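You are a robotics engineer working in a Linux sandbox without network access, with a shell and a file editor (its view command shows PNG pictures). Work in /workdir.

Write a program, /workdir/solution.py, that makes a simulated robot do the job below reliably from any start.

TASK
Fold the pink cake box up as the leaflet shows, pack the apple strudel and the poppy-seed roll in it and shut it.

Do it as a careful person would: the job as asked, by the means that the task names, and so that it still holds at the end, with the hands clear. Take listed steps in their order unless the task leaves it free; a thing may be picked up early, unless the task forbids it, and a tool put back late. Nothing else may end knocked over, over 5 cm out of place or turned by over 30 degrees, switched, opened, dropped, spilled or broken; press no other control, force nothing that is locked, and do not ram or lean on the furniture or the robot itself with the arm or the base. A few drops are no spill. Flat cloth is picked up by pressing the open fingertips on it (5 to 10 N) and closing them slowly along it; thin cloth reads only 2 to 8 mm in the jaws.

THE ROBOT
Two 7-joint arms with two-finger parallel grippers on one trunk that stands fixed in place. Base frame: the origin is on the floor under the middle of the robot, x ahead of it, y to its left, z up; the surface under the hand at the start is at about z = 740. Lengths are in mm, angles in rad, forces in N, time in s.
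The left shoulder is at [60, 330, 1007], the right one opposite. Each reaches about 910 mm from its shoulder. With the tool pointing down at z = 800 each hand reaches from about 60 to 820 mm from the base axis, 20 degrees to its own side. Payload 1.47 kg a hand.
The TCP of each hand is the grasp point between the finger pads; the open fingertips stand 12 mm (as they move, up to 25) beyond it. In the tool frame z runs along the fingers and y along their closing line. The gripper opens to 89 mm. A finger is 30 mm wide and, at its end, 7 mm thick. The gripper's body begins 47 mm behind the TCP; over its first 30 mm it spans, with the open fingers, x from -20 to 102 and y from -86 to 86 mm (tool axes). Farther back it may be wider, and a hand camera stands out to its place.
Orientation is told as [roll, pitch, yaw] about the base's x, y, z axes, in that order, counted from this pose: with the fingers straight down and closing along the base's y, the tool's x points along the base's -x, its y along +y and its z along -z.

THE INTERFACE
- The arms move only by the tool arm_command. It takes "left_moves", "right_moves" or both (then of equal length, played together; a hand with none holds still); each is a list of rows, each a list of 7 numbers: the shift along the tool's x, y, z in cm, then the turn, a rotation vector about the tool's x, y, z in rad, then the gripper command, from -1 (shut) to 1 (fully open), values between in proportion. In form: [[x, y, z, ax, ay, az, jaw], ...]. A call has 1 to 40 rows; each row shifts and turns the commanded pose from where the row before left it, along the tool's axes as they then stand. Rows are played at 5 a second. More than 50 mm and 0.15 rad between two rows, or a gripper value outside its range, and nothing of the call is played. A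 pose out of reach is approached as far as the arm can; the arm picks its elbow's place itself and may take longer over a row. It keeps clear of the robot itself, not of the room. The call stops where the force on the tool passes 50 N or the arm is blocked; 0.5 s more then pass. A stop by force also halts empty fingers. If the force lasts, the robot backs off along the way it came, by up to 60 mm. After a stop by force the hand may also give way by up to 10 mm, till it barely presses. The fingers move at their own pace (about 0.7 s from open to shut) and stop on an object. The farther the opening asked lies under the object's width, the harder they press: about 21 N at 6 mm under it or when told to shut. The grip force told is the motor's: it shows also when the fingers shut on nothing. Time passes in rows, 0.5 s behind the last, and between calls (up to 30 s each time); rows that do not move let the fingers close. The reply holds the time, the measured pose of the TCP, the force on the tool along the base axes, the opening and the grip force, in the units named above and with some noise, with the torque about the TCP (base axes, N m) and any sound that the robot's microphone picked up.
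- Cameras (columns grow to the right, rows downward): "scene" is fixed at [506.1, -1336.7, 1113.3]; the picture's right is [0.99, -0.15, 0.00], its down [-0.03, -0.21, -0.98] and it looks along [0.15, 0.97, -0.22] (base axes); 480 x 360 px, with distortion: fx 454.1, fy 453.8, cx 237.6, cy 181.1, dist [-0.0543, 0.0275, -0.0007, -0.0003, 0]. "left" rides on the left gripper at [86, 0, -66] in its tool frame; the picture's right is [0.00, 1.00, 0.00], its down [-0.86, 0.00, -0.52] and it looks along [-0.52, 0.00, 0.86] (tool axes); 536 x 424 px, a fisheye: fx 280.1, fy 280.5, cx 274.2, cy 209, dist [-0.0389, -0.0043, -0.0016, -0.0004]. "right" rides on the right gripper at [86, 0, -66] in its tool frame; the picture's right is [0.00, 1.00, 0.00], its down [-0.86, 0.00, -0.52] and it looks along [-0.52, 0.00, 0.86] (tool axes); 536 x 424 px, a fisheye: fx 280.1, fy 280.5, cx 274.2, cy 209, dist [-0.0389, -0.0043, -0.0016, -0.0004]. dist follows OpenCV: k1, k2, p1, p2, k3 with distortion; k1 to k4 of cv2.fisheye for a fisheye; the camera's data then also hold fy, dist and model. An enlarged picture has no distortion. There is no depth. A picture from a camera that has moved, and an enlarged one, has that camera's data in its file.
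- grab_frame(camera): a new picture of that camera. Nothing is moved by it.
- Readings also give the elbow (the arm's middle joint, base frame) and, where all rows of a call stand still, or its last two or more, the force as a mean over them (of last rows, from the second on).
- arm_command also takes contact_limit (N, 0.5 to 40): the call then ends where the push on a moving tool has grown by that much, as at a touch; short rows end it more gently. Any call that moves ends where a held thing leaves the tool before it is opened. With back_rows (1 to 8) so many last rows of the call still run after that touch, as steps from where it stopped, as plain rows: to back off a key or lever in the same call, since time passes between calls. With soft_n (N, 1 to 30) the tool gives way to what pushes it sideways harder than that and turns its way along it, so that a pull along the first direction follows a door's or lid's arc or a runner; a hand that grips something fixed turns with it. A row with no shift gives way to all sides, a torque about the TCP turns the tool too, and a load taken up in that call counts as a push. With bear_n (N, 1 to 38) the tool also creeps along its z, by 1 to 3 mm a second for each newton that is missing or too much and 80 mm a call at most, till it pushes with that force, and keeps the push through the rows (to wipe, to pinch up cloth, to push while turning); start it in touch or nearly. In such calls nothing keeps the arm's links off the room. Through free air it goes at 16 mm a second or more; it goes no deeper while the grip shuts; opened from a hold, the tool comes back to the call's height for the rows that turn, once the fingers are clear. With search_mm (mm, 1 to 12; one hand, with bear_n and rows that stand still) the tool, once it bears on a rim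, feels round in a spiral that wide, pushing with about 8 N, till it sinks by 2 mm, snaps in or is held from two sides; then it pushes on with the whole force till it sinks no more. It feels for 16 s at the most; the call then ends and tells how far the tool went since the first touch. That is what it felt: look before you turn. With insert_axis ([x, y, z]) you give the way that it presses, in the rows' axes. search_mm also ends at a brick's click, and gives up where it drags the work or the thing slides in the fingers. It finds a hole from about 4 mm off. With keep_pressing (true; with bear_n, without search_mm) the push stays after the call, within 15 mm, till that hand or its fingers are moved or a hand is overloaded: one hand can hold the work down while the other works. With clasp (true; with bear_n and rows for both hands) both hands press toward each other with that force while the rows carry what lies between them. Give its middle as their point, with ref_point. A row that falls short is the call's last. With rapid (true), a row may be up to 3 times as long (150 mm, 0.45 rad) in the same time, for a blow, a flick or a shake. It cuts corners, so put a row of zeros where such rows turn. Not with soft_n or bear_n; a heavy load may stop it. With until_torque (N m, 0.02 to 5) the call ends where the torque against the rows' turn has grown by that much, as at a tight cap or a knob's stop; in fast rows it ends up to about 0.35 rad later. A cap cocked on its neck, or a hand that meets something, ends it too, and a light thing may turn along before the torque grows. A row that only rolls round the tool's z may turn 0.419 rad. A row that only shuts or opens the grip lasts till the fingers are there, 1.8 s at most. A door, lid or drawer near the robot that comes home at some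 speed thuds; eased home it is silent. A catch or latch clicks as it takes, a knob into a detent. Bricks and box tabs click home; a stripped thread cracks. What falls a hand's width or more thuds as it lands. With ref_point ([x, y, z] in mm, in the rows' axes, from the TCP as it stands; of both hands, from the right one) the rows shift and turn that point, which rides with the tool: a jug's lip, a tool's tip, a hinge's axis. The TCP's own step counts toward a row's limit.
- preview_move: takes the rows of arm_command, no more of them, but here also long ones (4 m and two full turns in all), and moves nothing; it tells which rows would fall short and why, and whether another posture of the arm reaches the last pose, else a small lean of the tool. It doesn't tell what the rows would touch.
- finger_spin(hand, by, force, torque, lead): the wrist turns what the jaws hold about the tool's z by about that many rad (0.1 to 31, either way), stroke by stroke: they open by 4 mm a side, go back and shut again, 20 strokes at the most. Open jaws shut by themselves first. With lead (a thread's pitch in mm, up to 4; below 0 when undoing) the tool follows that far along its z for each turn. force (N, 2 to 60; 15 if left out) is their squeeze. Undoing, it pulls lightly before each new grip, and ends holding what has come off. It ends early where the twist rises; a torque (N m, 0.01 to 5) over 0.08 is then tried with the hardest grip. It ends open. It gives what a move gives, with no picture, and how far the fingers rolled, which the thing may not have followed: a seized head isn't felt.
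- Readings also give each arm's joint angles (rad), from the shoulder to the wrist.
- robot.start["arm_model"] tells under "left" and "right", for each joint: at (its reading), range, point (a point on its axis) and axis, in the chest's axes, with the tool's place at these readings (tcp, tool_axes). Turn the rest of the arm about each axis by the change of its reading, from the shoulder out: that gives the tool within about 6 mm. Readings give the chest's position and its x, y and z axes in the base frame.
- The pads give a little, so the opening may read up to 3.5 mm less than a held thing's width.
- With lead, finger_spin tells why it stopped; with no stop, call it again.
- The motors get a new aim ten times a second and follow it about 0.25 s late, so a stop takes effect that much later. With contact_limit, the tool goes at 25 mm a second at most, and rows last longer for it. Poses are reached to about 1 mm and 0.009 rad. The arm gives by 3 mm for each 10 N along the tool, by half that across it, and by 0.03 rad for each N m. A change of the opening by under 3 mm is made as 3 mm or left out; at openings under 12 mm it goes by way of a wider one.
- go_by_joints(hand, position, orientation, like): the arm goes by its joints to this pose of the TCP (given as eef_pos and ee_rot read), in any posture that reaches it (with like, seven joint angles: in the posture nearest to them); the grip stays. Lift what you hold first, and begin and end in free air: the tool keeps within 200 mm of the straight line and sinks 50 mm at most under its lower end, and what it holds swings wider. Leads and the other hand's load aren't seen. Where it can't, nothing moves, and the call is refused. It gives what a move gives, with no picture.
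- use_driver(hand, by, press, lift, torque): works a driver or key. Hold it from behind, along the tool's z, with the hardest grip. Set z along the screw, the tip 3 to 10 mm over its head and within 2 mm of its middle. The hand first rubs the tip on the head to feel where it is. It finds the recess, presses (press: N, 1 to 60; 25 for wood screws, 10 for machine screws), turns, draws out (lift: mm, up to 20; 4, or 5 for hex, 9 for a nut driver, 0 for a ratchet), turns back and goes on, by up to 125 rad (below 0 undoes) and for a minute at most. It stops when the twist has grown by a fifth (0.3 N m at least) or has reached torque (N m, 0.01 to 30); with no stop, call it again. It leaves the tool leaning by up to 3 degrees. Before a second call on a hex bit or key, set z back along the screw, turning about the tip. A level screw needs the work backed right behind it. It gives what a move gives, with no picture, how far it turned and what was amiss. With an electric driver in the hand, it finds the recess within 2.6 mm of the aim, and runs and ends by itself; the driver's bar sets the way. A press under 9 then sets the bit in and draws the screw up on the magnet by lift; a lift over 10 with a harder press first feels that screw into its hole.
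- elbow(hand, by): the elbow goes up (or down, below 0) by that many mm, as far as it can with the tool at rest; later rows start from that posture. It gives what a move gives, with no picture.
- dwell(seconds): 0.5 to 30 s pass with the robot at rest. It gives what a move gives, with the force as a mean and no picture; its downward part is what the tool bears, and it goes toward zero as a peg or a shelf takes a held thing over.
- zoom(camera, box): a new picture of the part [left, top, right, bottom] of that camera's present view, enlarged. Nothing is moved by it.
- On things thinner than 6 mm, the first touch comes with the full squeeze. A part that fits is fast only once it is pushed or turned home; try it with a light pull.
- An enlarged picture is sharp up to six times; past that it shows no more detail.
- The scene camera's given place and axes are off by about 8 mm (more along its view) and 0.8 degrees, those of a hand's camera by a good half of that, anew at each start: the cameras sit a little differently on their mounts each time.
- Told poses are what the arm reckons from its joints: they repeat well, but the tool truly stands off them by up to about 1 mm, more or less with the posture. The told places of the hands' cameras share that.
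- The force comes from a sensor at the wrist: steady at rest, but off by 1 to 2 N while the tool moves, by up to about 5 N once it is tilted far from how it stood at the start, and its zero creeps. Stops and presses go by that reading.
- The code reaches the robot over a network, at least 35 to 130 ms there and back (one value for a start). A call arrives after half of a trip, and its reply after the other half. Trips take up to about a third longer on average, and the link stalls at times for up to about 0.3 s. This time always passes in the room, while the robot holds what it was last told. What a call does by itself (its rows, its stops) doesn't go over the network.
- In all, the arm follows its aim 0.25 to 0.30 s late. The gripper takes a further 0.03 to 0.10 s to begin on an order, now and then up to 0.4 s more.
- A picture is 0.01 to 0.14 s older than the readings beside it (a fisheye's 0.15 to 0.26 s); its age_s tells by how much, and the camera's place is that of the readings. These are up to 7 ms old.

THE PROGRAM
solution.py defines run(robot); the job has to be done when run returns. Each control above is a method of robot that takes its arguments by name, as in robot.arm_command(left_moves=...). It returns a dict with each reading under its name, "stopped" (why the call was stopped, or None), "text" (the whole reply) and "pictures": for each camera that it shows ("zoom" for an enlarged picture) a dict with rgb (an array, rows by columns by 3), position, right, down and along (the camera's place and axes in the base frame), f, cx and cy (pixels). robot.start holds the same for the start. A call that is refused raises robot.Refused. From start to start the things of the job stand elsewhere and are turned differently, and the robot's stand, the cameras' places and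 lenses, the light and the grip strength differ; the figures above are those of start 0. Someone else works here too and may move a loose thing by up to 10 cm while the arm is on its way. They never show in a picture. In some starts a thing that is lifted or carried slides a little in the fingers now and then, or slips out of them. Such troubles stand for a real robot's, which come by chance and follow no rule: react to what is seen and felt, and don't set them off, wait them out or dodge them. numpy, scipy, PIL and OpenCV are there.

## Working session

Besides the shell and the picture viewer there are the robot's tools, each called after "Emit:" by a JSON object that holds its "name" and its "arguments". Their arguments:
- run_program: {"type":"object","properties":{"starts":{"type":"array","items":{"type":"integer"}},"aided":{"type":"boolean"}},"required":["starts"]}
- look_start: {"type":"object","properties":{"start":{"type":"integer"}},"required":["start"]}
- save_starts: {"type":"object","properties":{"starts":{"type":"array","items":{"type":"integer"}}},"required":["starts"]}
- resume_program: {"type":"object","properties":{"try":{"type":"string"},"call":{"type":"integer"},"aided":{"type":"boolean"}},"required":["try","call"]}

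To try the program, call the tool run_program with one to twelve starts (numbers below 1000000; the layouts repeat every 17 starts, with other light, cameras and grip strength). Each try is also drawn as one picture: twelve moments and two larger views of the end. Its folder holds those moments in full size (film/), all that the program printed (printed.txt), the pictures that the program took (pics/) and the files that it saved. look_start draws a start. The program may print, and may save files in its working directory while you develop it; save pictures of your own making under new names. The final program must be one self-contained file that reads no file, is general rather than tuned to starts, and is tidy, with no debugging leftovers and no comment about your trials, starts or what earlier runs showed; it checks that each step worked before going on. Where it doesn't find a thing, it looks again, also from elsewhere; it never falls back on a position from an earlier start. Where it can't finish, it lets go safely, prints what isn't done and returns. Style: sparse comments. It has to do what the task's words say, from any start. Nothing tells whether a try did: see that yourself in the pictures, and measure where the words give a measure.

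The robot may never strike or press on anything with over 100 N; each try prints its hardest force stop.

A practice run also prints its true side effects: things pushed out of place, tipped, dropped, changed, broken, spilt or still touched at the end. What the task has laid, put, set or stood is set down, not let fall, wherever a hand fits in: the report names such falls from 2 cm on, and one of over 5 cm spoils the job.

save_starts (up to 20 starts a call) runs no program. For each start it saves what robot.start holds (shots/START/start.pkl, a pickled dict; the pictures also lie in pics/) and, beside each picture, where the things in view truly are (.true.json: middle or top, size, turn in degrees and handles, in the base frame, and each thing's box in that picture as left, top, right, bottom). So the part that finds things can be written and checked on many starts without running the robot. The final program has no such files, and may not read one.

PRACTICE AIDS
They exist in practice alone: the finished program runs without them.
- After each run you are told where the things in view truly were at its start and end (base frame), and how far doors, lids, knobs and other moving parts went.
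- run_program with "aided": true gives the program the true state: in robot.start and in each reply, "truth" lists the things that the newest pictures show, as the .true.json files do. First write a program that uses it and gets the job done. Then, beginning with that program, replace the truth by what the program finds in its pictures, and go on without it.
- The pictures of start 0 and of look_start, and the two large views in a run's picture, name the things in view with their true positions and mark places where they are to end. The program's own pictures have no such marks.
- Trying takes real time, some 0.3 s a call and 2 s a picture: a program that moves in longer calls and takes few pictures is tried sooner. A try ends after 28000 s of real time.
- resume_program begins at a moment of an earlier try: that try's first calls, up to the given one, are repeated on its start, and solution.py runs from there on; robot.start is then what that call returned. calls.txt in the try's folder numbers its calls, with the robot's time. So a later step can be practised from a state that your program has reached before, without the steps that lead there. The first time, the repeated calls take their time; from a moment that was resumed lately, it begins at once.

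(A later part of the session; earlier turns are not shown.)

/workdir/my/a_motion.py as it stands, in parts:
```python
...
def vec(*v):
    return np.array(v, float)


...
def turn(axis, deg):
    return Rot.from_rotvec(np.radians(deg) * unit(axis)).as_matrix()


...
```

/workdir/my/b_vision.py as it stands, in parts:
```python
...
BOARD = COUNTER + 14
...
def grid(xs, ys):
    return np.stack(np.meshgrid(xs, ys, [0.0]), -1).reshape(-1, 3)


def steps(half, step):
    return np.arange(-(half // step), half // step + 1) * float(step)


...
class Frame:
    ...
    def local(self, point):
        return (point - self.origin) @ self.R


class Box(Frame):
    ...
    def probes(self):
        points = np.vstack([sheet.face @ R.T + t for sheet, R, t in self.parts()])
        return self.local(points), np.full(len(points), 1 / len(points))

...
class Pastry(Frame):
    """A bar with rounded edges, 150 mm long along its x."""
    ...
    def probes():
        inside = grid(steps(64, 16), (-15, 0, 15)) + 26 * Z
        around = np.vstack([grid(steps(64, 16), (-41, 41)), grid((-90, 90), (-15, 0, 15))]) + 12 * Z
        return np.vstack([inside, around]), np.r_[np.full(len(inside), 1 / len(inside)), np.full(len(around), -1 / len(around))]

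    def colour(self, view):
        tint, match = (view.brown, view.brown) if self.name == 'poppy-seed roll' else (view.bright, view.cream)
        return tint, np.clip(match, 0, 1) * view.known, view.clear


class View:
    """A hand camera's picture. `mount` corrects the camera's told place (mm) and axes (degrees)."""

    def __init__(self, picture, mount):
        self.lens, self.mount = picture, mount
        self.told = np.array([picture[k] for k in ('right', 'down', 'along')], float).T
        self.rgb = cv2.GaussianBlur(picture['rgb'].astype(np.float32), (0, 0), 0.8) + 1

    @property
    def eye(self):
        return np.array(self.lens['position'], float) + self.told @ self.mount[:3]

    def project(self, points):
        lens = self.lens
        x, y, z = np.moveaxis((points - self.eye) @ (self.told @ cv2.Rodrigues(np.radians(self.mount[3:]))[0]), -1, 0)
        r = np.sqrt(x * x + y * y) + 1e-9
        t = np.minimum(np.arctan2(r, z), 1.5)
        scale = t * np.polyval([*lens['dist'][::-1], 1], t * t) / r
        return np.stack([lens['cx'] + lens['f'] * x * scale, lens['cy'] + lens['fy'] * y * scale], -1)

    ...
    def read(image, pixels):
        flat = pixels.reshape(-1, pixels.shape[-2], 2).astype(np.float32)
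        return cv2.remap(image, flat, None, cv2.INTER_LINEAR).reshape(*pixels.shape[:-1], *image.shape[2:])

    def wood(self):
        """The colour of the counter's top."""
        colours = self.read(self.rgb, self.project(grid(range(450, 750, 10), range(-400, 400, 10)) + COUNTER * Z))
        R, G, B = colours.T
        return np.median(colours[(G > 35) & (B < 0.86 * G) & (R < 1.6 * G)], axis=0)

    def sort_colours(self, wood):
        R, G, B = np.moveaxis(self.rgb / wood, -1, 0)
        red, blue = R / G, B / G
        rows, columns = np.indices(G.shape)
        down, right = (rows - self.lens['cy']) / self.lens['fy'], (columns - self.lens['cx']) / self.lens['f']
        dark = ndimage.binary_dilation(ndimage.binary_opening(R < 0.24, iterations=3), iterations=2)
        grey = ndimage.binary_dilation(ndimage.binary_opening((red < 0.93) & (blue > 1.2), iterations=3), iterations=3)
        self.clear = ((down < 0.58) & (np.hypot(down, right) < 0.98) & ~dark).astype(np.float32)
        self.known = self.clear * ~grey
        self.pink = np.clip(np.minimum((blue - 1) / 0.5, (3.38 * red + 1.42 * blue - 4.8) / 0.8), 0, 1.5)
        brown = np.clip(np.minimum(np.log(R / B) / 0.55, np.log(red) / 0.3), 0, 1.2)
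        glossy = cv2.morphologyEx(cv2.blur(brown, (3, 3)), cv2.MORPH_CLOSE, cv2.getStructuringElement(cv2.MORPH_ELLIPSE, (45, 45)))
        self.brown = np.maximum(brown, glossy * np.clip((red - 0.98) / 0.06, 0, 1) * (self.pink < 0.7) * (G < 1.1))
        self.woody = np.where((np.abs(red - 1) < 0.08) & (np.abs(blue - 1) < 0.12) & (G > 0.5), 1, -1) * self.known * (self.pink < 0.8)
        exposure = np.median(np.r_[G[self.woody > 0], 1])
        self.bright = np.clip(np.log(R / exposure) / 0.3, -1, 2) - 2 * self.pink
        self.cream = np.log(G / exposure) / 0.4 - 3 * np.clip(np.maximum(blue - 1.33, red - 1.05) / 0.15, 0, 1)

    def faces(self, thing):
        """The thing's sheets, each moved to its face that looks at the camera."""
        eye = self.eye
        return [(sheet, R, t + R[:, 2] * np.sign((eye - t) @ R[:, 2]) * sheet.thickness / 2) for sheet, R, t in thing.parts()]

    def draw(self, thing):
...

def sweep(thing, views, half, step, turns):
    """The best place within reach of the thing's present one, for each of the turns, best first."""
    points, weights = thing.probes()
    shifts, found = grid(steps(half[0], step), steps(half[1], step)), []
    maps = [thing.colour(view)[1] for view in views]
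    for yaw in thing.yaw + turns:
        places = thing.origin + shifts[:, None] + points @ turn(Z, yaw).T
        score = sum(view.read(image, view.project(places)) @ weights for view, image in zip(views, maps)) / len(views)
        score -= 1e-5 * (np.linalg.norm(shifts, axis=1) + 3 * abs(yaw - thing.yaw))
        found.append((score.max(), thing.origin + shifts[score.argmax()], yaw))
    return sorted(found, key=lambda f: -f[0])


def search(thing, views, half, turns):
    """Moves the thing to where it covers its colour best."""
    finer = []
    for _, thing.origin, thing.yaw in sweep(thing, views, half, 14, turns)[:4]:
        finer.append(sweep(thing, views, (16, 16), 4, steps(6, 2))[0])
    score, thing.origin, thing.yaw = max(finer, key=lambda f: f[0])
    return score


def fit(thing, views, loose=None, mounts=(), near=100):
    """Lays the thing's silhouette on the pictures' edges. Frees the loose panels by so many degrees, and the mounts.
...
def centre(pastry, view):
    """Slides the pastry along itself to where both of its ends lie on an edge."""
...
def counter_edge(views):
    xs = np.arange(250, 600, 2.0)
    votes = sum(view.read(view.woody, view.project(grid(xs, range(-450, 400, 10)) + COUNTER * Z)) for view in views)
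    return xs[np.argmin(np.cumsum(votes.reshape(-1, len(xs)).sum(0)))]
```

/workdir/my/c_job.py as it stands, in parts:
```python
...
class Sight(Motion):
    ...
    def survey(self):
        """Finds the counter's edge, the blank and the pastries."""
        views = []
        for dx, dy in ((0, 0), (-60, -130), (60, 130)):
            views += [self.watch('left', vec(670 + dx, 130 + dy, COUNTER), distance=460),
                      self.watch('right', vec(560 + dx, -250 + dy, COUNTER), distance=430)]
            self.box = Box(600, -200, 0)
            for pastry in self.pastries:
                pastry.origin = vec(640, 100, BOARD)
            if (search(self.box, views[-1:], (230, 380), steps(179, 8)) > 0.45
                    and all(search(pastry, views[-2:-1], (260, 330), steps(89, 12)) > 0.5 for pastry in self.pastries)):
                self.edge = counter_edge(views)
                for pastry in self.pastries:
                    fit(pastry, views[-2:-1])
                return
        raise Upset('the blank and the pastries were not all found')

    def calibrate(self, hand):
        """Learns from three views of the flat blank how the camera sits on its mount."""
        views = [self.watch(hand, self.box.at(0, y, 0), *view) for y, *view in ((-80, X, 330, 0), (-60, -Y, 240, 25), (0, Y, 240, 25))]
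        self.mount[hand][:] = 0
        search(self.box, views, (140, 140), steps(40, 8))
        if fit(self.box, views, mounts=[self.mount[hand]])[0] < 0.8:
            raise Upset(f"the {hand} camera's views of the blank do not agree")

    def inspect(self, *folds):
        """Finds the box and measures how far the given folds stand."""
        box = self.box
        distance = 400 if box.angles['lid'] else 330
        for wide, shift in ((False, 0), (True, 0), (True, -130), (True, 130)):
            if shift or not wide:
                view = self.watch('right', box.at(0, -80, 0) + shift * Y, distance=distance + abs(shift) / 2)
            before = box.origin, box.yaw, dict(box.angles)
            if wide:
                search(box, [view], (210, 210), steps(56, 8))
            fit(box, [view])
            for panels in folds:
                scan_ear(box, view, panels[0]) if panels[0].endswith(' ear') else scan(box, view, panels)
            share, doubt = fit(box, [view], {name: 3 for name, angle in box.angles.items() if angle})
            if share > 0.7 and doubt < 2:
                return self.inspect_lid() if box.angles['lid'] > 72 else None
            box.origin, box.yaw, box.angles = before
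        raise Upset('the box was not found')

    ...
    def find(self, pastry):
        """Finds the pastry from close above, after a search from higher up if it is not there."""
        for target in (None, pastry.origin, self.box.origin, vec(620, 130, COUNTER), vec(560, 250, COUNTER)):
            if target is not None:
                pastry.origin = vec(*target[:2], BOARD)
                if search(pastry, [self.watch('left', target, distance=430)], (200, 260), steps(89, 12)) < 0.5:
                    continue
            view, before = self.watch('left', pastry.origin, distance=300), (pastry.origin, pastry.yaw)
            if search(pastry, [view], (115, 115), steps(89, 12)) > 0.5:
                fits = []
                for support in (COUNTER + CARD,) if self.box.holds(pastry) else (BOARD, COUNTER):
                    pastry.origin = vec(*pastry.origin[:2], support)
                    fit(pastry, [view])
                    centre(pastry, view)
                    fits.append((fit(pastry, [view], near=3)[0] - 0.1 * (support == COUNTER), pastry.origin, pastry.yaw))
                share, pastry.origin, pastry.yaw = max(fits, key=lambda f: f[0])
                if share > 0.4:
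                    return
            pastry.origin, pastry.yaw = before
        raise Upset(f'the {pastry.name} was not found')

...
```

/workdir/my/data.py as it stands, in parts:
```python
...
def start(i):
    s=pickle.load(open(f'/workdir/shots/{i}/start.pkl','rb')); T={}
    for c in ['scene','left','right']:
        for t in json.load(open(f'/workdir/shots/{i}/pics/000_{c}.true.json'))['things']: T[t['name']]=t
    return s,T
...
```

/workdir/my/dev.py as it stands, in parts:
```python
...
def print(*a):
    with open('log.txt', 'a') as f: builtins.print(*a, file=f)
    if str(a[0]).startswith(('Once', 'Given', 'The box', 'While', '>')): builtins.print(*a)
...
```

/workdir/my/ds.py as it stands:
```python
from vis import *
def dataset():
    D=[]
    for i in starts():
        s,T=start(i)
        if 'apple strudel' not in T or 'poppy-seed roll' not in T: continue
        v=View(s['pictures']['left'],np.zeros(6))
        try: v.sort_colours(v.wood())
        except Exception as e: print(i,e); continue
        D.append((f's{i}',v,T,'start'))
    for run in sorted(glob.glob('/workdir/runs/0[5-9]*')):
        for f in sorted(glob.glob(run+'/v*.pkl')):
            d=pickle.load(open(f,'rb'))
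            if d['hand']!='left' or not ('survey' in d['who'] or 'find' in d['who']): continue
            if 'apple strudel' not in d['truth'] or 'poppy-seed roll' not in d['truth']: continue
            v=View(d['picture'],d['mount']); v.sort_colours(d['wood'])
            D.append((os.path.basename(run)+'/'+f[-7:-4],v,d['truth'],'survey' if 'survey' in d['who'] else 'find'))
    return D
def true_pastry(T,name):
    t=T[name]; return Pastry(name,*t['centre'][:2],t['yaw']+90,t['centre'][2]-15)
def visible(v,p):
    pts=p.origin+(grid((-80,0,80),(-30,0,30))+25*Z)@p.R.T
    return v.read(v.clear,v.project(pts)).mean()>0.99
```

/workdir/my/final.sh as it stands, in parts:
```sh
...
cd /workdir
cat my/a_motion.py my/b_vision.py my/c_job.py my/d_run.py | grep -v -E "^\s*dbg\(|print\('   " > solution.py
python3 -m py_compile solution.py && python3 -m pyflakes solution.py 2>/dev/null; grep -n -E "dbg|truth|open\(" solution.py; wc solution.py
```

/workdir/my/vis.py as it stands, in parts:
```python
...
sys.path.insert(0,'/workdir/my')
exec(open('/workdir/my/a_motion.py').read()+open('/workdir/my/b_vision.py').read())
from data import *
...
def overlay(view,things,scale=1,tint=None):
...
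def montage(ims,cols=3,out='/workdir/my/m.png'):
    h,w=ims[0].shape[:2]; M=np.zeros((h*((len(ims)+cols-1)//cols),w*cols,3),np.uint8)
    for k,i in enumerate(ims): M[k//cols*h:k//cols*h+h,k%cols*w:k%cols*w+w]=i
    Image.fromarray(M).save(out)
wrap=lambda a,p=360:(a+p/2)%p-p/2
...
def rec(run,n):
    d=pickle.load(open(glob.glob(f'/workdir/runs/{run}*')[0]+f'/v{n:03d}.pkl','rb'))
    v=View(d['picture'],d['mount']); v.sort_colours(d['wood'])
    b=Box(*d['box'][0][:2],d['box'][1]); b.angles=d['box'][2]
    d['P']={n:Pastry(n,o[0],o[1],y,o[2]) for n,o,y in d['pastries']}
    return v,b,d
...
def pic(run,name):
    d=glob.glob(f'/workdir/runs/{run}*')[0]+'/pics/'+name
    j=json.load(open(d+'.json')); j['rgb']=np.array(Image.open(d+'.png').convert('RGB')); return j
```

View /workdir/my/m.png

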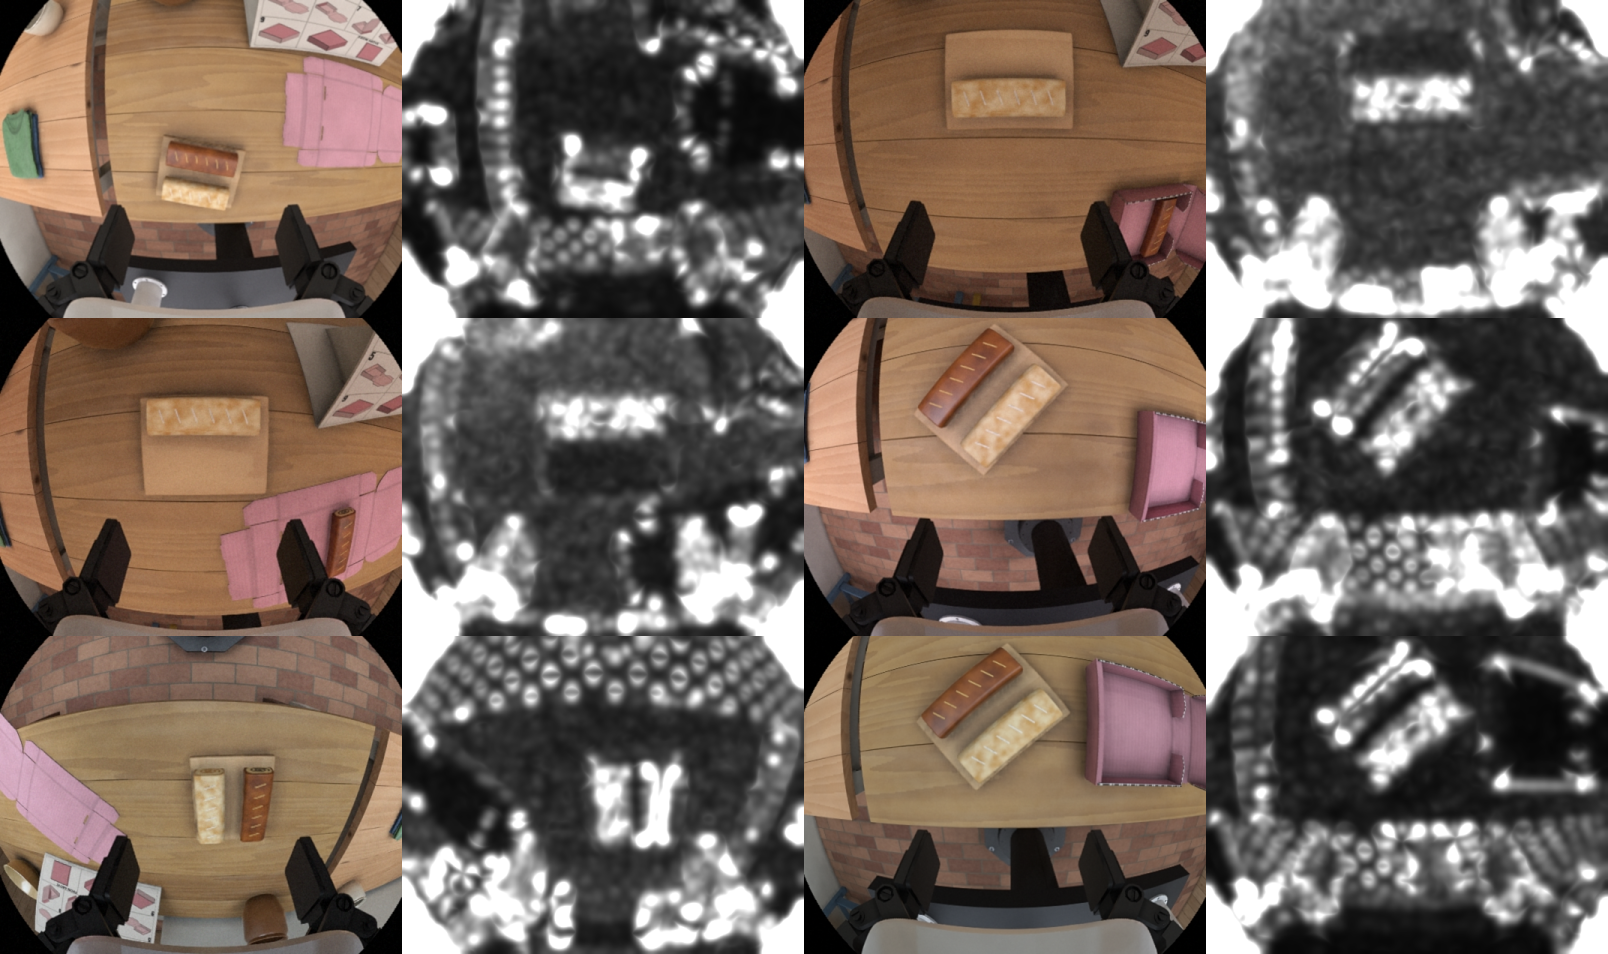

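```bash
cd /workdir/my; cat > t13.py <<'EOF'
from ds import *
D=dataset()
for run,T in (('078_start49',{'apple strudel':dict(centre=[695,54,769],yaw=110),'poppy-seed roll':dict(centre=[667,133,769],yaw=110)}),
              ('078_start23',{'apple strudel':dict(centre=[830,161,769],yaw=180),'poppy-seed roll':dict(centre=[746,161,769],yaw=180)})):
    v=View(pic(run,'005_left'),np.zeros(6)); v.sort_colours(v.wood()); D.append((run,v,T,'survey'))
pts,W=Pastry.probes()
def tex(v,s=3):
    h=np.log(v.rgb[...,0]/v.rgb[...,2])
    b=cv2.GaussianBlur(h,(0,0),1.5)-cv2.GaussianBlur(h,(0,0),5)
    gx,gy=np.gradient(b); f=lambda a:cv2.GaussianBlur(a,(0,0),s)
    a,bb,c=f(gx*gx),f(gx*gy),f(gy*gy)
    return np.sqrt(np.maximum((a+c)/2-np.hypot((a-c)/2,bb),0))
out=[]
for name,v,T,kind in D:
    p=true_pastry(T,'apple strudel')
    if not visible(v,p): continue
    if kind=='start' and np.degrees(np.arctan2(np.linalg.norm((p.origin-v.eye)[:2]),v.eye[2]-p.origin[2]))>48: continue
    Rr,Gg,Bb=np.moveaxis(v.rgb/np.median(v.rgb[v.woody>0],axis=0),-1,0).astype(np.float32)
    pen=np.clip(np.maximum(Bb/Gg-1.33,Rr/Gg-1.05)/0.1,0,1).astype(np.float32)
    t=tex(v); noise=np.median(t[v.woody>0]); mott=np.clip((t-noise)/0.003,0,1)
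    lg=np.log(Gg)
    hat=lg-cv2.medianBlur(np.clip(lg*60+128,0,255).astype(np.uint8),121).astype(np.float32)/60+128/60
    M={'old':np.clip(v.cream,0,1),'mott':mott*(1-pen),'hat':np.clip(hat/0.3,0,1)*(1-pen),'both':mott*np.clip(hat/0.25,0,1)*(1-pen),'both2':mott*np.clip(hat/0.25+0.3,0,1)*(1-pen),'mb':mott*np.clip(lg/0.3+0.7,0,1)*(1-pen)}
    M={k:(m*v.known).astype(np.float32) for k,m in M.items()}
    shifts=vec(640,100,BOARD)+grid(steps(250,8),steps(330,8))
    shifts=shifts[shifts[:,0]>470]
    res={}
    for yaw in steps(89,10):
        px=v.project(shifts[:,None]+pts@turn(Z,yaw).T)
        near=(np.linalg.norm((shifts-p.origin)[:,:2],axis=1)<70)
        for k,m in M.items():
            s=v.read(m,px)@W
            r=res.setdefault(k,[-9,-9]); r[0]=max(r[0],s[near].max(initial=-9)); r[1]=max(r[1],s[~near].max())
    out.append((name,kind,p.origin[2],res))
np.set_printoptions(precision=2)
for k in out[0][3]:
    a=np.array([o[3][k] for o in out]); print(k,len(a),'true',np.percentile(a[:,0],[0,2,10,50]),'false',np.percentile(a[:,1],[50,90,98,100]),'margin',np.percentile(a[:,0]-a[:,1],[0,2,10,50]),[out[i][0] for i in np.argsort(a[:,0]-a[:,1])[:4]])
for o in out[-2:]: print({k:np.round(v,2).tolist() for k,v in o[3].items()})
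EOF
time python3 t13.py
```

```text
old 150 true [0.22 0.52 0.63 0.76] false [0.38 0.5  0.55 0.62] margin [-0.2   0.09  0.16  0.41] ['078_start49', '072_start1/041', '077_start10/040', '071_start6/004']
mott 150 true [0.46 0.5  0.53 0.82] false [0.5  0.66 0.75 0.8 ] margin [-0.18 -0.17 -0.06  0.28] ['s4', 's151', '077_start2/001', 's112']
hat 150 true [0.43 0.62 0.71 0.93] false [0.48 0.66 0.77 0.79] margin [-0.01  0.06  0.15  0.42] ['072_start1/041', '077_start9/040', '077_start2/001', '071_start6/007']
both 150 true [0.5  0.68 0.78 0.95] false [0.44 0.48 0.53 0.65] margin [0.13 0.26 0.35 0.51] ['077_start2/001', 's138', '077_start10/040', '071_start6/004']
both2 150 true [0.45 0.69 0.81 0.94] false [0.44 0.5  0.57 0.61] margin [0.08 0.26 0.33 0.48] ['077_start2/001', 's112', 's146', 's1']
mb 150 true [0.47 0.7  0.79 0.92] false [0.44 0.51 0.59 0.62] margin [-0.05  0.24  0.32  0.46] ['077_start2/001', 's138', 's146', 's112']
{'old': [0.22, 0.42], 'mott': [0.8, 0.69], 'hat': [0.85, 0.43], 'both': [0.92, 0.46], 'both2': [0.95, 0.51], 'mb': [0.84, 0.48]}
{'old': [0.49, 0.22], 'mott': [0.67, 0.47], 'hat': [0.81, 0.45], 'both': [0.87, 0.43], 'both2': [0.85, 0.42], 'mb': [0.87, 0.43]}
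real	1m8.736s
user	1m11.545s
sys	0m9.309s
```

```bash
cd /workdir/my; python3 - <<'EOF'
s=open('b_vision.py').read()
old=s[s.index("        exposure = np.median(np.r_[G[self.woody > 0], 1])"):s.index("    def faces(self, thing):")]
new='''        exposure = np.median(np.r_[G[self.woody > 0], 1])
        self.bright = np.clip(np.log(R / exposure) / 0.3, -2, 2) - 2 * self.pink
        around = cv2.medianBlur(np.clip(self.rgb[..., 1], 1, 255).astype(np.uint8), 161)
        paler = np.log(self.rgb[..., 1] / around) / 0.25
        mottled = mottling(np.log(R / B))
        mottled = (mottled - np.median(np.r_[mottled[self.woody > 0], 0])) / 0.003
        self.crust = np.clip([paler, mottled, 1 - np.maximum(blue - 1.33, red - 1.05) / 0.1], 0, 1).prod(0)

'''
s=s.replace(old,new).replace("view.cream","view.crust")
s=s.replace('''class View:
''','''def mottling(image):
    """How much the image varies in every direction at once, as spots do but neither edges nor grain."""
    dy, dx = np.gradient(cv2.GaussianBlur(image, (0, 0), 1.5) - cv2.GaussianBlur(image, (0, 0), 5))
    xx, xy, yy = (cv2.GaussianBlur(product, (0, 0), 3) for product in (dx * dx, dx * dy, dy * dy))
    return np.sqrt(np.maximum((xx + yy) / 2 - np.hypot((xx - yy) / 2, xy), 0))


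class View:
''')
s=s.replace('''def sweep(thing, views, half, step, turns):
    """The best place within reach of the thing's present one, for each of the turns, best first."""
    points, weights = thing.probes()
    shifts, found = grid(steps(half[0], step), steps(half[1], step)), []
''','''def sweep(thing, views, half, step, turns, edge=-np.inf):
    """The best place within reach of the thing's present one, for each of the turns, best first."""
    points, weights = thing.probes()
    shifts, found = grid(steps(half[0], step), steps(half[1], step)), []
''').replace('''        score -= 1e-5 * (np.linalg.norm(shifts, axis=1) + 3 * abs(yaw - thing.yaw))
''','''        score -= 1e-5 * (np.linalg.norm(shifts, axis=1) + 3 * abs(yaw - thing.yaw)) + (thing.origin[0] + shifts[:, 0] < edge)
''').replace('''def search(thing, views, half, turns):
    """Moves the thing to where it covers its colour best."""
    finer = []
    for _, thing.origin, thing.yaw in sweep(thing, views, half, 14, turns)[:4]:''','''def search(thing, views, half, turns, edge):
    """Moves the thing to where it covers its colour best, behind the counter's edge."""
    finer = []
    for _, thing.origin, thing.yaw in sweep(thing, views, half, 14, turns, edge)[:4]:''')
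open('b_vision.py','w').write(s)
s=open('c_job.py').read()
s=s.replace('''            if (search(self.box, views[-1:], (230, 380), steps(179, 8)) > 0.45
                    and all(search(pastry, views[-2:-1], (260, 330), steps(89, 12)) > 0.5 for pastry in self.pastries)):
                self.edge = counter_edge(views)
''','''            self.edge = counter_edge(views)
            if (search(self.box, views[-1:], (230, 380), steps(179, 8), self.edge) > 0.45
                    and all(search(pastry, views[-2:-1], (260, 330), steps(89, 12), self.edge) > 0.5 for pastry in self.pastries)):
''')
s=s.replace("search(self.box, views, (140, 140), steps(40, 8))","search(self.box, views, (140, 140), steps(40, 8), self.edge)")
s=s.replace("search(box, [view], (210, 210), steps(56, 8))","search(box, [view], (210, 210), steps(56, 8), self.edge)")
s=s.replace("(200, 260), steps(89, 12))","(200, 260), steps(89, 12), self.edge)").replace("(115, 115), steps(89, 12))","(115, 115), steps(89, 12), self.edge)")
open('c_job.py','w').write(s)
EOF
grep -n "search(" c_job.py; cat > t14.py <<'EOF'
from ds import *
D=dataset()
for run,T in (('078_start49',{'apple strudel':dict(centre=[695,54,769],yaw=110),'poppy-seed roll':dict(centre=[667,133,769],yaw=110)}),
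              ('078_start23',{'apple strudel':dict(centre=[830,161,769],yaw=180),'poppy-seed roll':dict(centre=[746,161,769],yaw=180)})):
    v=View(pic(run,'005_left'),np.zeros(6)); v.sort_colours(v.wood()); D.append((run,v,T,'survey'))
np.set_printoptions(precision=2)
for pn in ('apple strudel','poppy-seed roll'):
    out=[]
    for name,v,T,kind in D:
        t=true_pastry(T,pn)
        if not visible(v,t): continue
        if kind=='start' and np.degrees(np.arctan2(np.linalg.norm((t.origin-v.eye)[:2]),v.eye[2]-t.origin[2]))>48: continue
        p=Pastry(pn,640,100,0,BOARD)
        if kind=='find': p.origin=t.origin+vec(40,-30,0); p.origin[2]=BOARD
        s=search(p,[v],(115,115) if kind=='find' else (260,330),steps(89,12),400)
        e0=np.linalg.norm((p.origin-t.origin)[:2]); p.origin=vec(*p.origin[:2],t.origin[2])
        fit(p,[v]); centre(p,v); sh=fit(p,[v],near=3)[0]
        out.append((name,kind,s,e0,sh,*np.abs(t.local(p.origin)[:2]),abs(wrap(p.yaw-t.yaw,180))))
    for kind in ('start','survey','find'):
        o=[r for r in out if r[1]==kind]; a=np.array([r[2:] for r in o])
        print(pn,kind,len(a),'min',a.min(0),'med',np.median(a,0),'max',a.max(0))
        for r in o:
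            if r[2]<0.6 or r[3]>25 or r[4]<0.45 or (kind=='find' and max(r[5:])>5): print('   ',r[0],np.array(r[2:]))
EOF
time python3 t14.py
```

```text
51:            if (search(self.box, views[-1:], (230, 380), steps(179, 8), self.edge) > 0.45
52:                    and all(search(pastry, views[-2:-1], (260, 330), steps(89, 12), self.edge) > 0.5 for pastry in self.pastries)):
62:        search(self.box, views, (140, 140), steps(40, 8), self.edge)
75:                search(box, [view], (210, 210), steps(56, 8), self.edge)
99:                if search(pastry, [self.watch('left', target, distance=430)], (200, 260), steps(89, 12), self.edge) < 0.5:
102:            if search(pastry, [view], (115, 115), steps(89, 12), self.edge) > 0.5:
apple strudel start 44 min [0.76 1.   0.49 0.2  0.09 0.01] med [0.97 7.71 0.78 2.59 3.88 0.39] max [ 1.   21.38  0.99 10.31  9.95  4.29]
apple strudel survey 21 min [0.85 3.16 0.79 0.07 0.14 0.01] med [0.99 7.28 0.97 1.9  3.91 0.37] max [ 1.   16.16  1.    6.81  9.55  1.01]
apple strudel find 85 min [0.87 2.   0.54 0.   0.   0.  ] med [0.99 6.32 0.89 0.62 0.95 0.31] max [ 1.   16.12  1.    4.39  5.68  1.49]
    072_start5/044 [ 0.92 16.12  0.54  2.44  5.68  0.55]
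    077_start2/040 [1.   8.25 0.87 0.63 5.27 0.35]
poppy-seed roll start 40 min [0.7  1.   0.58 0.04 0.12 0.02] med [0.9  8.06 0.81 2.33 2.49 0.5 ] max [ 0.98 14.21  0.99 12.05 12.64  1.23]
poppy-seed roll survey 26 min [0.55 1.41 0.45 0.4  0.06 0.01] med [0.91 5.   0.88 1.95 2.54 0.35] max [ 0.96 15.03  1.    9.29  8.    0.86]
    077_start16/001 [0.59 7.81 0.71 1.5  1.26 0.24]
    077_start2/001 [0.55 2.24 0.45 1.51 4.7  0.39]
poppy-seed roll find 80 min [0.54 2.83 0.45 0.05 0.02 0.02] med [0.91 6.32 0.89 0.72 0.96 0.42] max [ 0.97 48.66  0.99 13.97 11.17  3.31]
    060_start0/008 [ 0.54 48.66  0.78  5.29 11.17  2.49]
    060_start0/012 [ 0.93 10.    0.47  9.13  0.35  0.3 ]
    062_start0/014 [ 0.91 13.42  0.45  0.76  0.06  0.41]
    062_start0/042 [ 0.93 10.    0.45  0.75  0.11  0.44]
    062_start0/054 [ 0.91 10.    0.45  1.09  0.04  0.37]
    070_start4/052 [0.83 8.25 0.64 5.25 1.81 1.05]
    072_start1/045 [ 0.71 12.17  0.78 13.97  1.02  0.1 ]
    072_start4/057 [ 0.79 10.    0.67  5.56  1.34  0.44]
    077_start10/034 [0.93 2.83 0.86 9.1  0.64 0.38]
real	0m59.738s
user	0m55.664s
sys	0m3.079s
```

```bash
cd /workdir/my; cat > t15.py <<'EOF'
from ds import *
ims=[]
for nm in ('077_start16/001','077_start2/001','072_start1/045','077_start10/034','070_start4/052','072_start4/057'):
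    v,b,d=rec(nm[:-4],int(nm[-3:])); p=true_pastry(d['truth'],'poppy-seed roll')
    pts=(p.origin+(grid(steps(110,0.8),steps(70,0.8))+25*Z)@p.R.T).reshape(-1,len(steps(110,0.8)),3); px=v.project(pts)
    R,G,B=np.moveaxis(v.rgb/d['wood'],-1,0).astype(np.float32)
    g=lambda a:np.repeat((np.clip(v.read(a.astype(np.float32),px),0,1)*255).astype(np.uint8)[...,None],3,2)
    ims+=[v.read(v.lens['rgb'],px),g(v.brown),g((R/G-0.9)/0.5),g(G/1.5),g((B/G-0.5))]
montage(ims,5)
EOF
python3 t15.py
```

```text
(no output)
```

View /workdir/my/m.png

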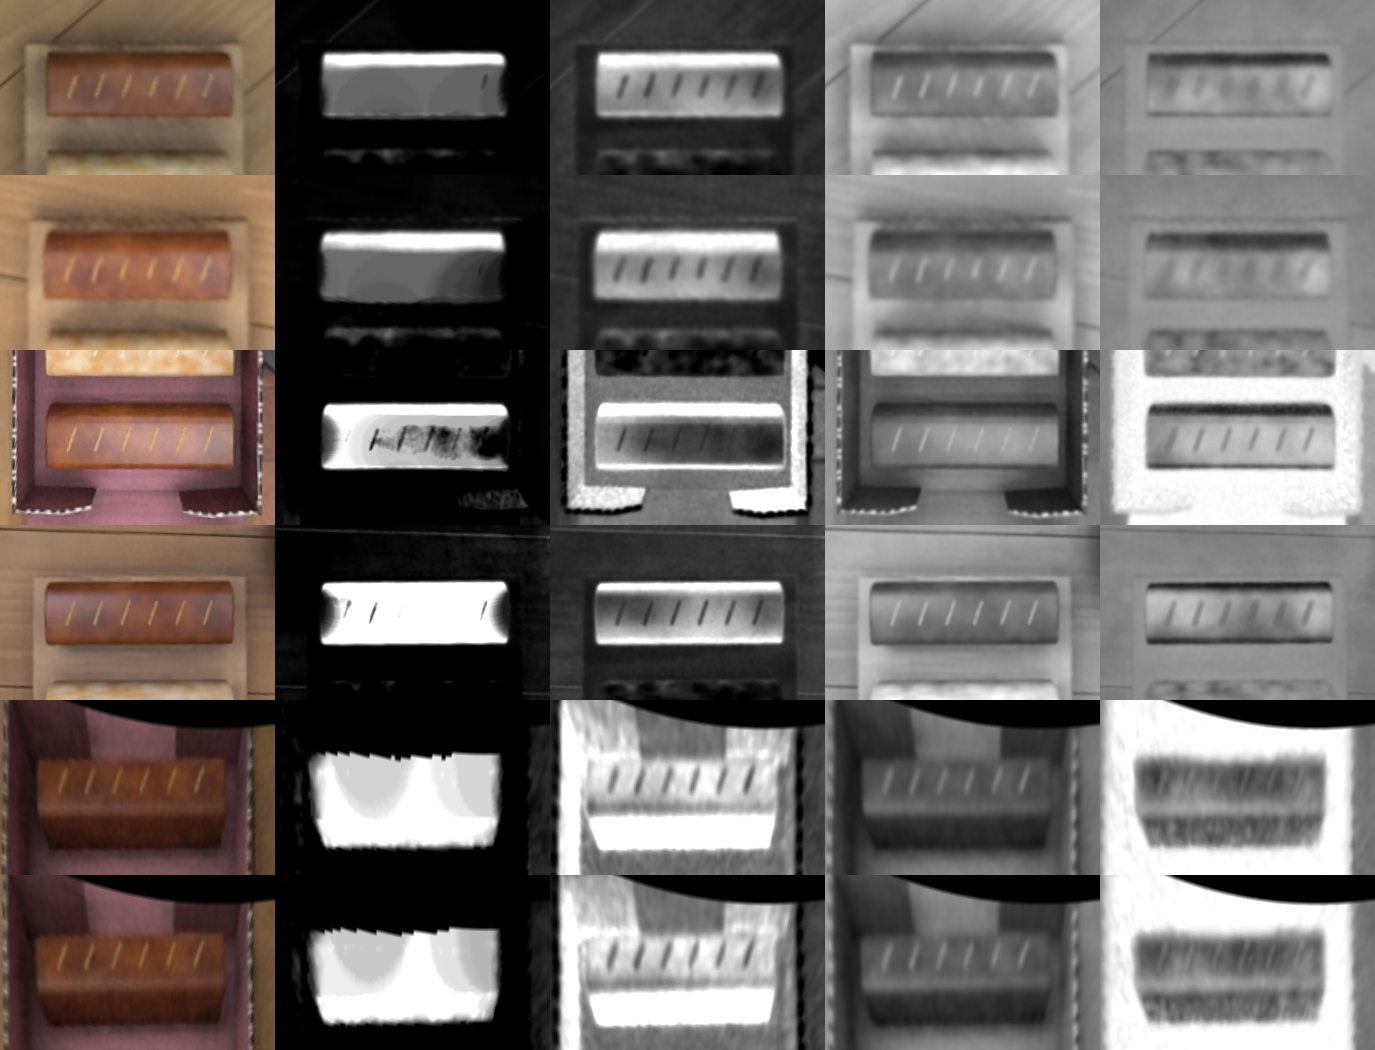

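```bash
cd /workdir/my; python3 - <<'EOF'
s=open('b_vision.py').read()
old=s[s.index("        brown = np.clip(np.minimum(np.log(R / B)"):s.index("        self.woody = ")]
new='''        brown = np.clip(np.minimum(np.log(R / B) / 0.55, np.log(red) / 0.3), 0, 1.2)
        glossy = np.clip(np.log(red) / 0.16, 0, 1) * np.clip((1.42 - blue) / 0.1, 0, 1) * (G < 1.2)
        self.brown = cv2.morphologyEx(np.maximum(brown, glossy), cv2.MORPH_CLOSE, np.ones((5, 5))) - np.clip((blue - 1.3) / 0.2, 0, 1)
'''
s=s.replace(old,new)
open('b_vision.py','w').write(s)
EOF
sed -i "s/for pn in ('apple strudel','poppy-seed roll'):/for pn in sys.argv[1:]:/" t14.py; python3 t14.py 'poppy-seed roll'
```

```text
poppy-seed roll start 40 min [0.53 1.   0.52 0.19 0.23 0.  ] med [0.95 8.06 0.68 2.81 3.25 0.41] max [ 1.   26.48  0.91  9.94 10.24  1.09]
    s125 [ 0.53 26.48  0.67  4.91  8.53  0.59]
poppy-seed roll survey 26 min [0.77 1.41 0.55 0.09 0.08 0.02] med [0.94 5.42 0.75 0.94 3.9  0.52] max [  0.99 176.38   0.99  82.67 160.3   41.93]
    077_start12/001 [  0.77 176.38   0.78  82.67 160.3   41.93]
poppy-seed roll find 80 min [0.61 2.83 0.4  0.01 0.   0.02] med [0.91 6.32 0.58 0.86 1.28 0.46] max [ 0.99 18.11  0.99  7.24  6.85  2.86]
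    060_start0/008 [ 0.66 18.11  0.52  7.24  1.79  2.04]
    062_start0/008 [0.98 6.32 0.42 0.89 1.63 1.52]
    065_start14/044 [0.95 8.49 0.4  0.48 0.75 2.21]
    071_start6/002 [0.98 6.32 0.4  2.11 1.82 1.06]
    071_start6/007 [0.9  8.25 0.59 6.71 3.51 2.86]
    072_start4/061 [0.87 2.83 0.5  5.33 0.82 1.13]
    077_start13/043 [0.82 8.25 0.58 1.03 6.85 0.24]
```

```bash
cd /workdir/my; cat > t15.py <<'EOF'
from ds import *
ims=[]
for nm in ('077_start12/001','065_start14/044','071_start6/002','077_start13/043'):
    v,b,d=rec(nm[:-4],int(nm[-3:])); p=true_pastry(d['truth'],'poppy-seed roll')
    ims+=[overlay(v,[p]),overlay(v,[],tint=v.brown*0.5+0.4)]
s,T=start(125); v=View(s['pictures']['left'],np.zeros(6)); v.sort_colours(v.wood()); ims+=[v.lens['rgb'],overlay(v,[],tint=v.brown*0.5+0.4)]
montage([cv2.resize(i,None,fx=0.75,fy=0.75,interpolation=cv2.INTER_AREA) for i in ims],4)
EOF
python3 t15.py
```

```text
(no output)
```

View /workdir/my/m.png

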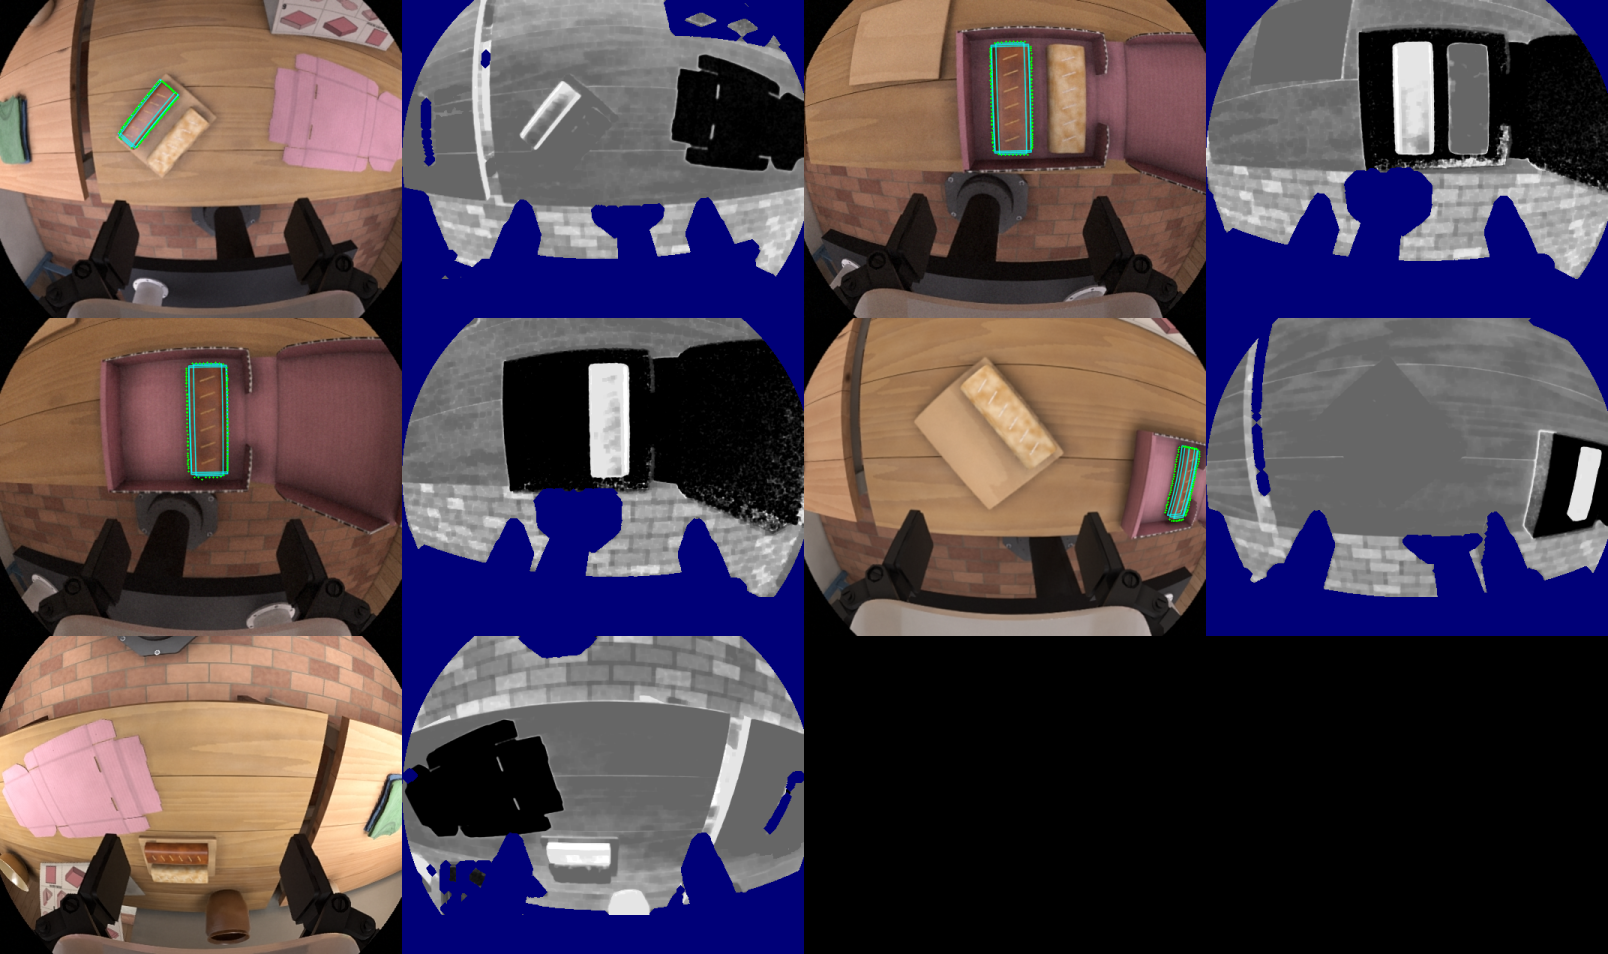

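```bash
cd /workdir/my; python3 - <<'EOF'
s=open('b_vision.py').read()
old=s[s.index("        brown = np.clip(np.minimum(np.log(R / B)"):s.index("        self.woody = ")]
new='''        brown = np.clip(np.minimum(np.log(R / B) / 0.55, np.log(red) / 0.3), 0, 1.2)
        glossy = cv2.morphologyEx(cv2.blur(brown, (3, 3)), cv2.MORPH_CLOSE, cv2.getStructuringElement(cv2.MORPH_ELLIPSE, (45, 45)))
        self.brown = np.maximum(brown, glossy * np.clip((red - 0.98) / 0.06, 0, 1) * (self.pink < 0.7) * (G < 1.1))
'''
s=s.replace(old,new)
open('b_vision.py','w').write(s)
EOF
cat > t16.py <<'EOF'
from ds import *
D=dataset()
groups=[grid(steps(64,16),(-15,0,15))+26*Z,grid(steps(64,16),(-41,41))+12*Z,grid((-92,92),(-15,0,15))+12*Z]
pts=np.vstack(groups); W=np.zeros((len(pts),3)); k=0
for i,g in enumerate(groups): W[k:k+len(g),i]=1/len(g); k+=len(g)
out=[]
for name,v,T,kind in D:
    p=true_pastry(T,'poppy-seed roll')
    if not visible(v,p) or p.origin[2]<750: continue
    if kind=='start' and np.degrees(np.arctan2(np.linalg.norm((p.origin-v.eye)[:2]),v.eye[2]-p.origin[2]))>48: continue
    R,G,B=np.moveaxis(v.rgb/np.median(v.rgb[v.woody>0],axis=0),-1,0).astype(np.float32)
    gl=np.clip(np.log(R/G)/0.16,0,1)*np.clip((1.42-B/G)/0.1,0,1)*(G<1.2)
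    M={'old':v.brown,'1.6':v.brown*1.6,'2.2':v.brown*2.2,'gl':np.maximum(v.brown,gl),'gl.7':np.maximum(v.brown*1.5,0.7*gl)}
    M={k:(np.clip(m,0,1)*v.known).astype(np.float32) for k,m in M.items()}
    shifts=vec(640,100,BOARD)+grid(steps(250,8),steps(330,8))
    shifts=shifts[shifts[:,0]>420]
    res={}
    for yaw in steps(89,10):
        px=v.project(shifts[:,None]+pts@turn(Z,yaw).T)
        near=(np.linalg.norm((shifts-p.origin)[:,:2],axis=1)<100)
        for k,m in M.items():
            g=v.read(m,px)@W
            for kk,s in (('a',g[:,0]-0.75*g[:,1]-0.25*g[:,2]),('b',g[:,0]-0.6*g[:,1]-0.6*g[:,2]),('c',g[:,0]-g[:,1]-g[:,2])):
                r=res.setdefault(k+kk,[-9,-9]); r[0]=max(r[0],s[near].max(initial=-9)); r[1]=max(r[1],s[~near].max())
    out.append((name,kind,p.origin[2],res))
np.set_printoptions(precision=2)
for k in out[0][3]:
    a=np.array([o[3][k] for o in out]); print(k,len(a),'true',np.percentile(a[:,0],[0,2,10,50]),'false',np.percentile(a[:,1],[50,90,98,100]),'margin',np.percentile(a[:,0]-a[:,1],[0,2,10,50]),[out[i][0] for i in np.argsort(a[:,0]-a[:,1])[:3]])
EOF
python3 t16.py
```

```text
olda 101 true [0.54 0.59 0.7  0.89] false [0.23 0.4  0.49 0.62] margin [0.18 0.3  0.4  0.59] ['077_start12/001', '065_start14/001', '077_start11/001']
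oldb 101 true [0.54 0.59 0.69 0.88] false [0.21 0.4  0.47 0.53] margin [0.21 0.36 0.42 0.6 ] ['077_start12/001', '065_start14/001', '077_start2/038']
oldc 101 true [0.37 0.5  0.63 0.85] false [0.14 0.29 0.39 0.41] margin [0.24 0.33 0.49 0.67] ['s125', '077_start12/001', '077_start2/038']
1.6a 101 true [0.51 0.67 0.83 0.93] false [0.31 0.64 0.7  0.85] margin [0.11 0.21 0.29 0.6 ] ['s148', '077_start12/001', 's125']
1.6b 101 true [0.56 0.68 0.83 0.93] false [0.28 0.54 0.64 0.7 ] margin [0.21 0.26 0.33 0.6 ] ['077_start12/001', 's148', 's117']
1.6c 101 true [0.28 0.51 0.74 0.89] false [0.2  0.46 0.54 0.61] margin [0.12 0.23 0.38 0.68] ['s125', 's147', 's139']
2.2a 101 true [0.47 0.64 0.81 0.93] false [0.34 0.7  0.81 0.85] margin [0.05 0.07 0.22 0.58] ['065_start14/001', 's125', 's117']
2.2b 101 true [0.52 0.67 0.79 0.92] false [0.32 0.61 0.71 0.77] margin [0.12 0.15 0.26 0.58] ['s139', 's117', 's125']
2.2c 101 true [0.27 0.45 0.66 0.88] false [0.25 0.51 0.59 0.76] margin [0.05 0.08 0.3  0.61] ['s147', 's139', 's125']
gla 101 true [0.51 0.7  0.84 0.93] false [0.42 0.71 0.83 0.87] margin [-0.01  0.06  0.2   0.5 ] ['077_start11/037', '077_start12/001', '077_start11/043']
glb 101 true [0.56 0.72 0.84 0.92] false [0.4  0.63 0.75 0.78] margin [0.12 0.12 0.25 0.51] ['077_start11/037', 's139', '077_start12/001']
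glc 101 true [0.28 0.54 0.75 0.89] false [0.31 0.55 0.67 0.73] margin [0.1  0.17 0.26 0.56] ['s139', 's125', '077_start7/043']
gl.7a 101 true [0.51 0.67 0.83 0.93] false [0.33 0.61 0.69 0.83] margin [0.12 0.23 0.3  0.56] ['077_start12/001', 's148', 's125']
gl.7b 101 true [0.55 0.71 0.83 0.92] false [0.31 0.52 0.64 0.67] margin [0.2  0.28 0.36 0.57] ['077_start12/001', 's139', 's148']
gl.7c 101 true [0.27 0.52 0.73 0.89] false [0.22 0.45 0.51 0.6 ] margin [0.13 0.25 0.39 0.65] ['s125', 's147', 's139']
```

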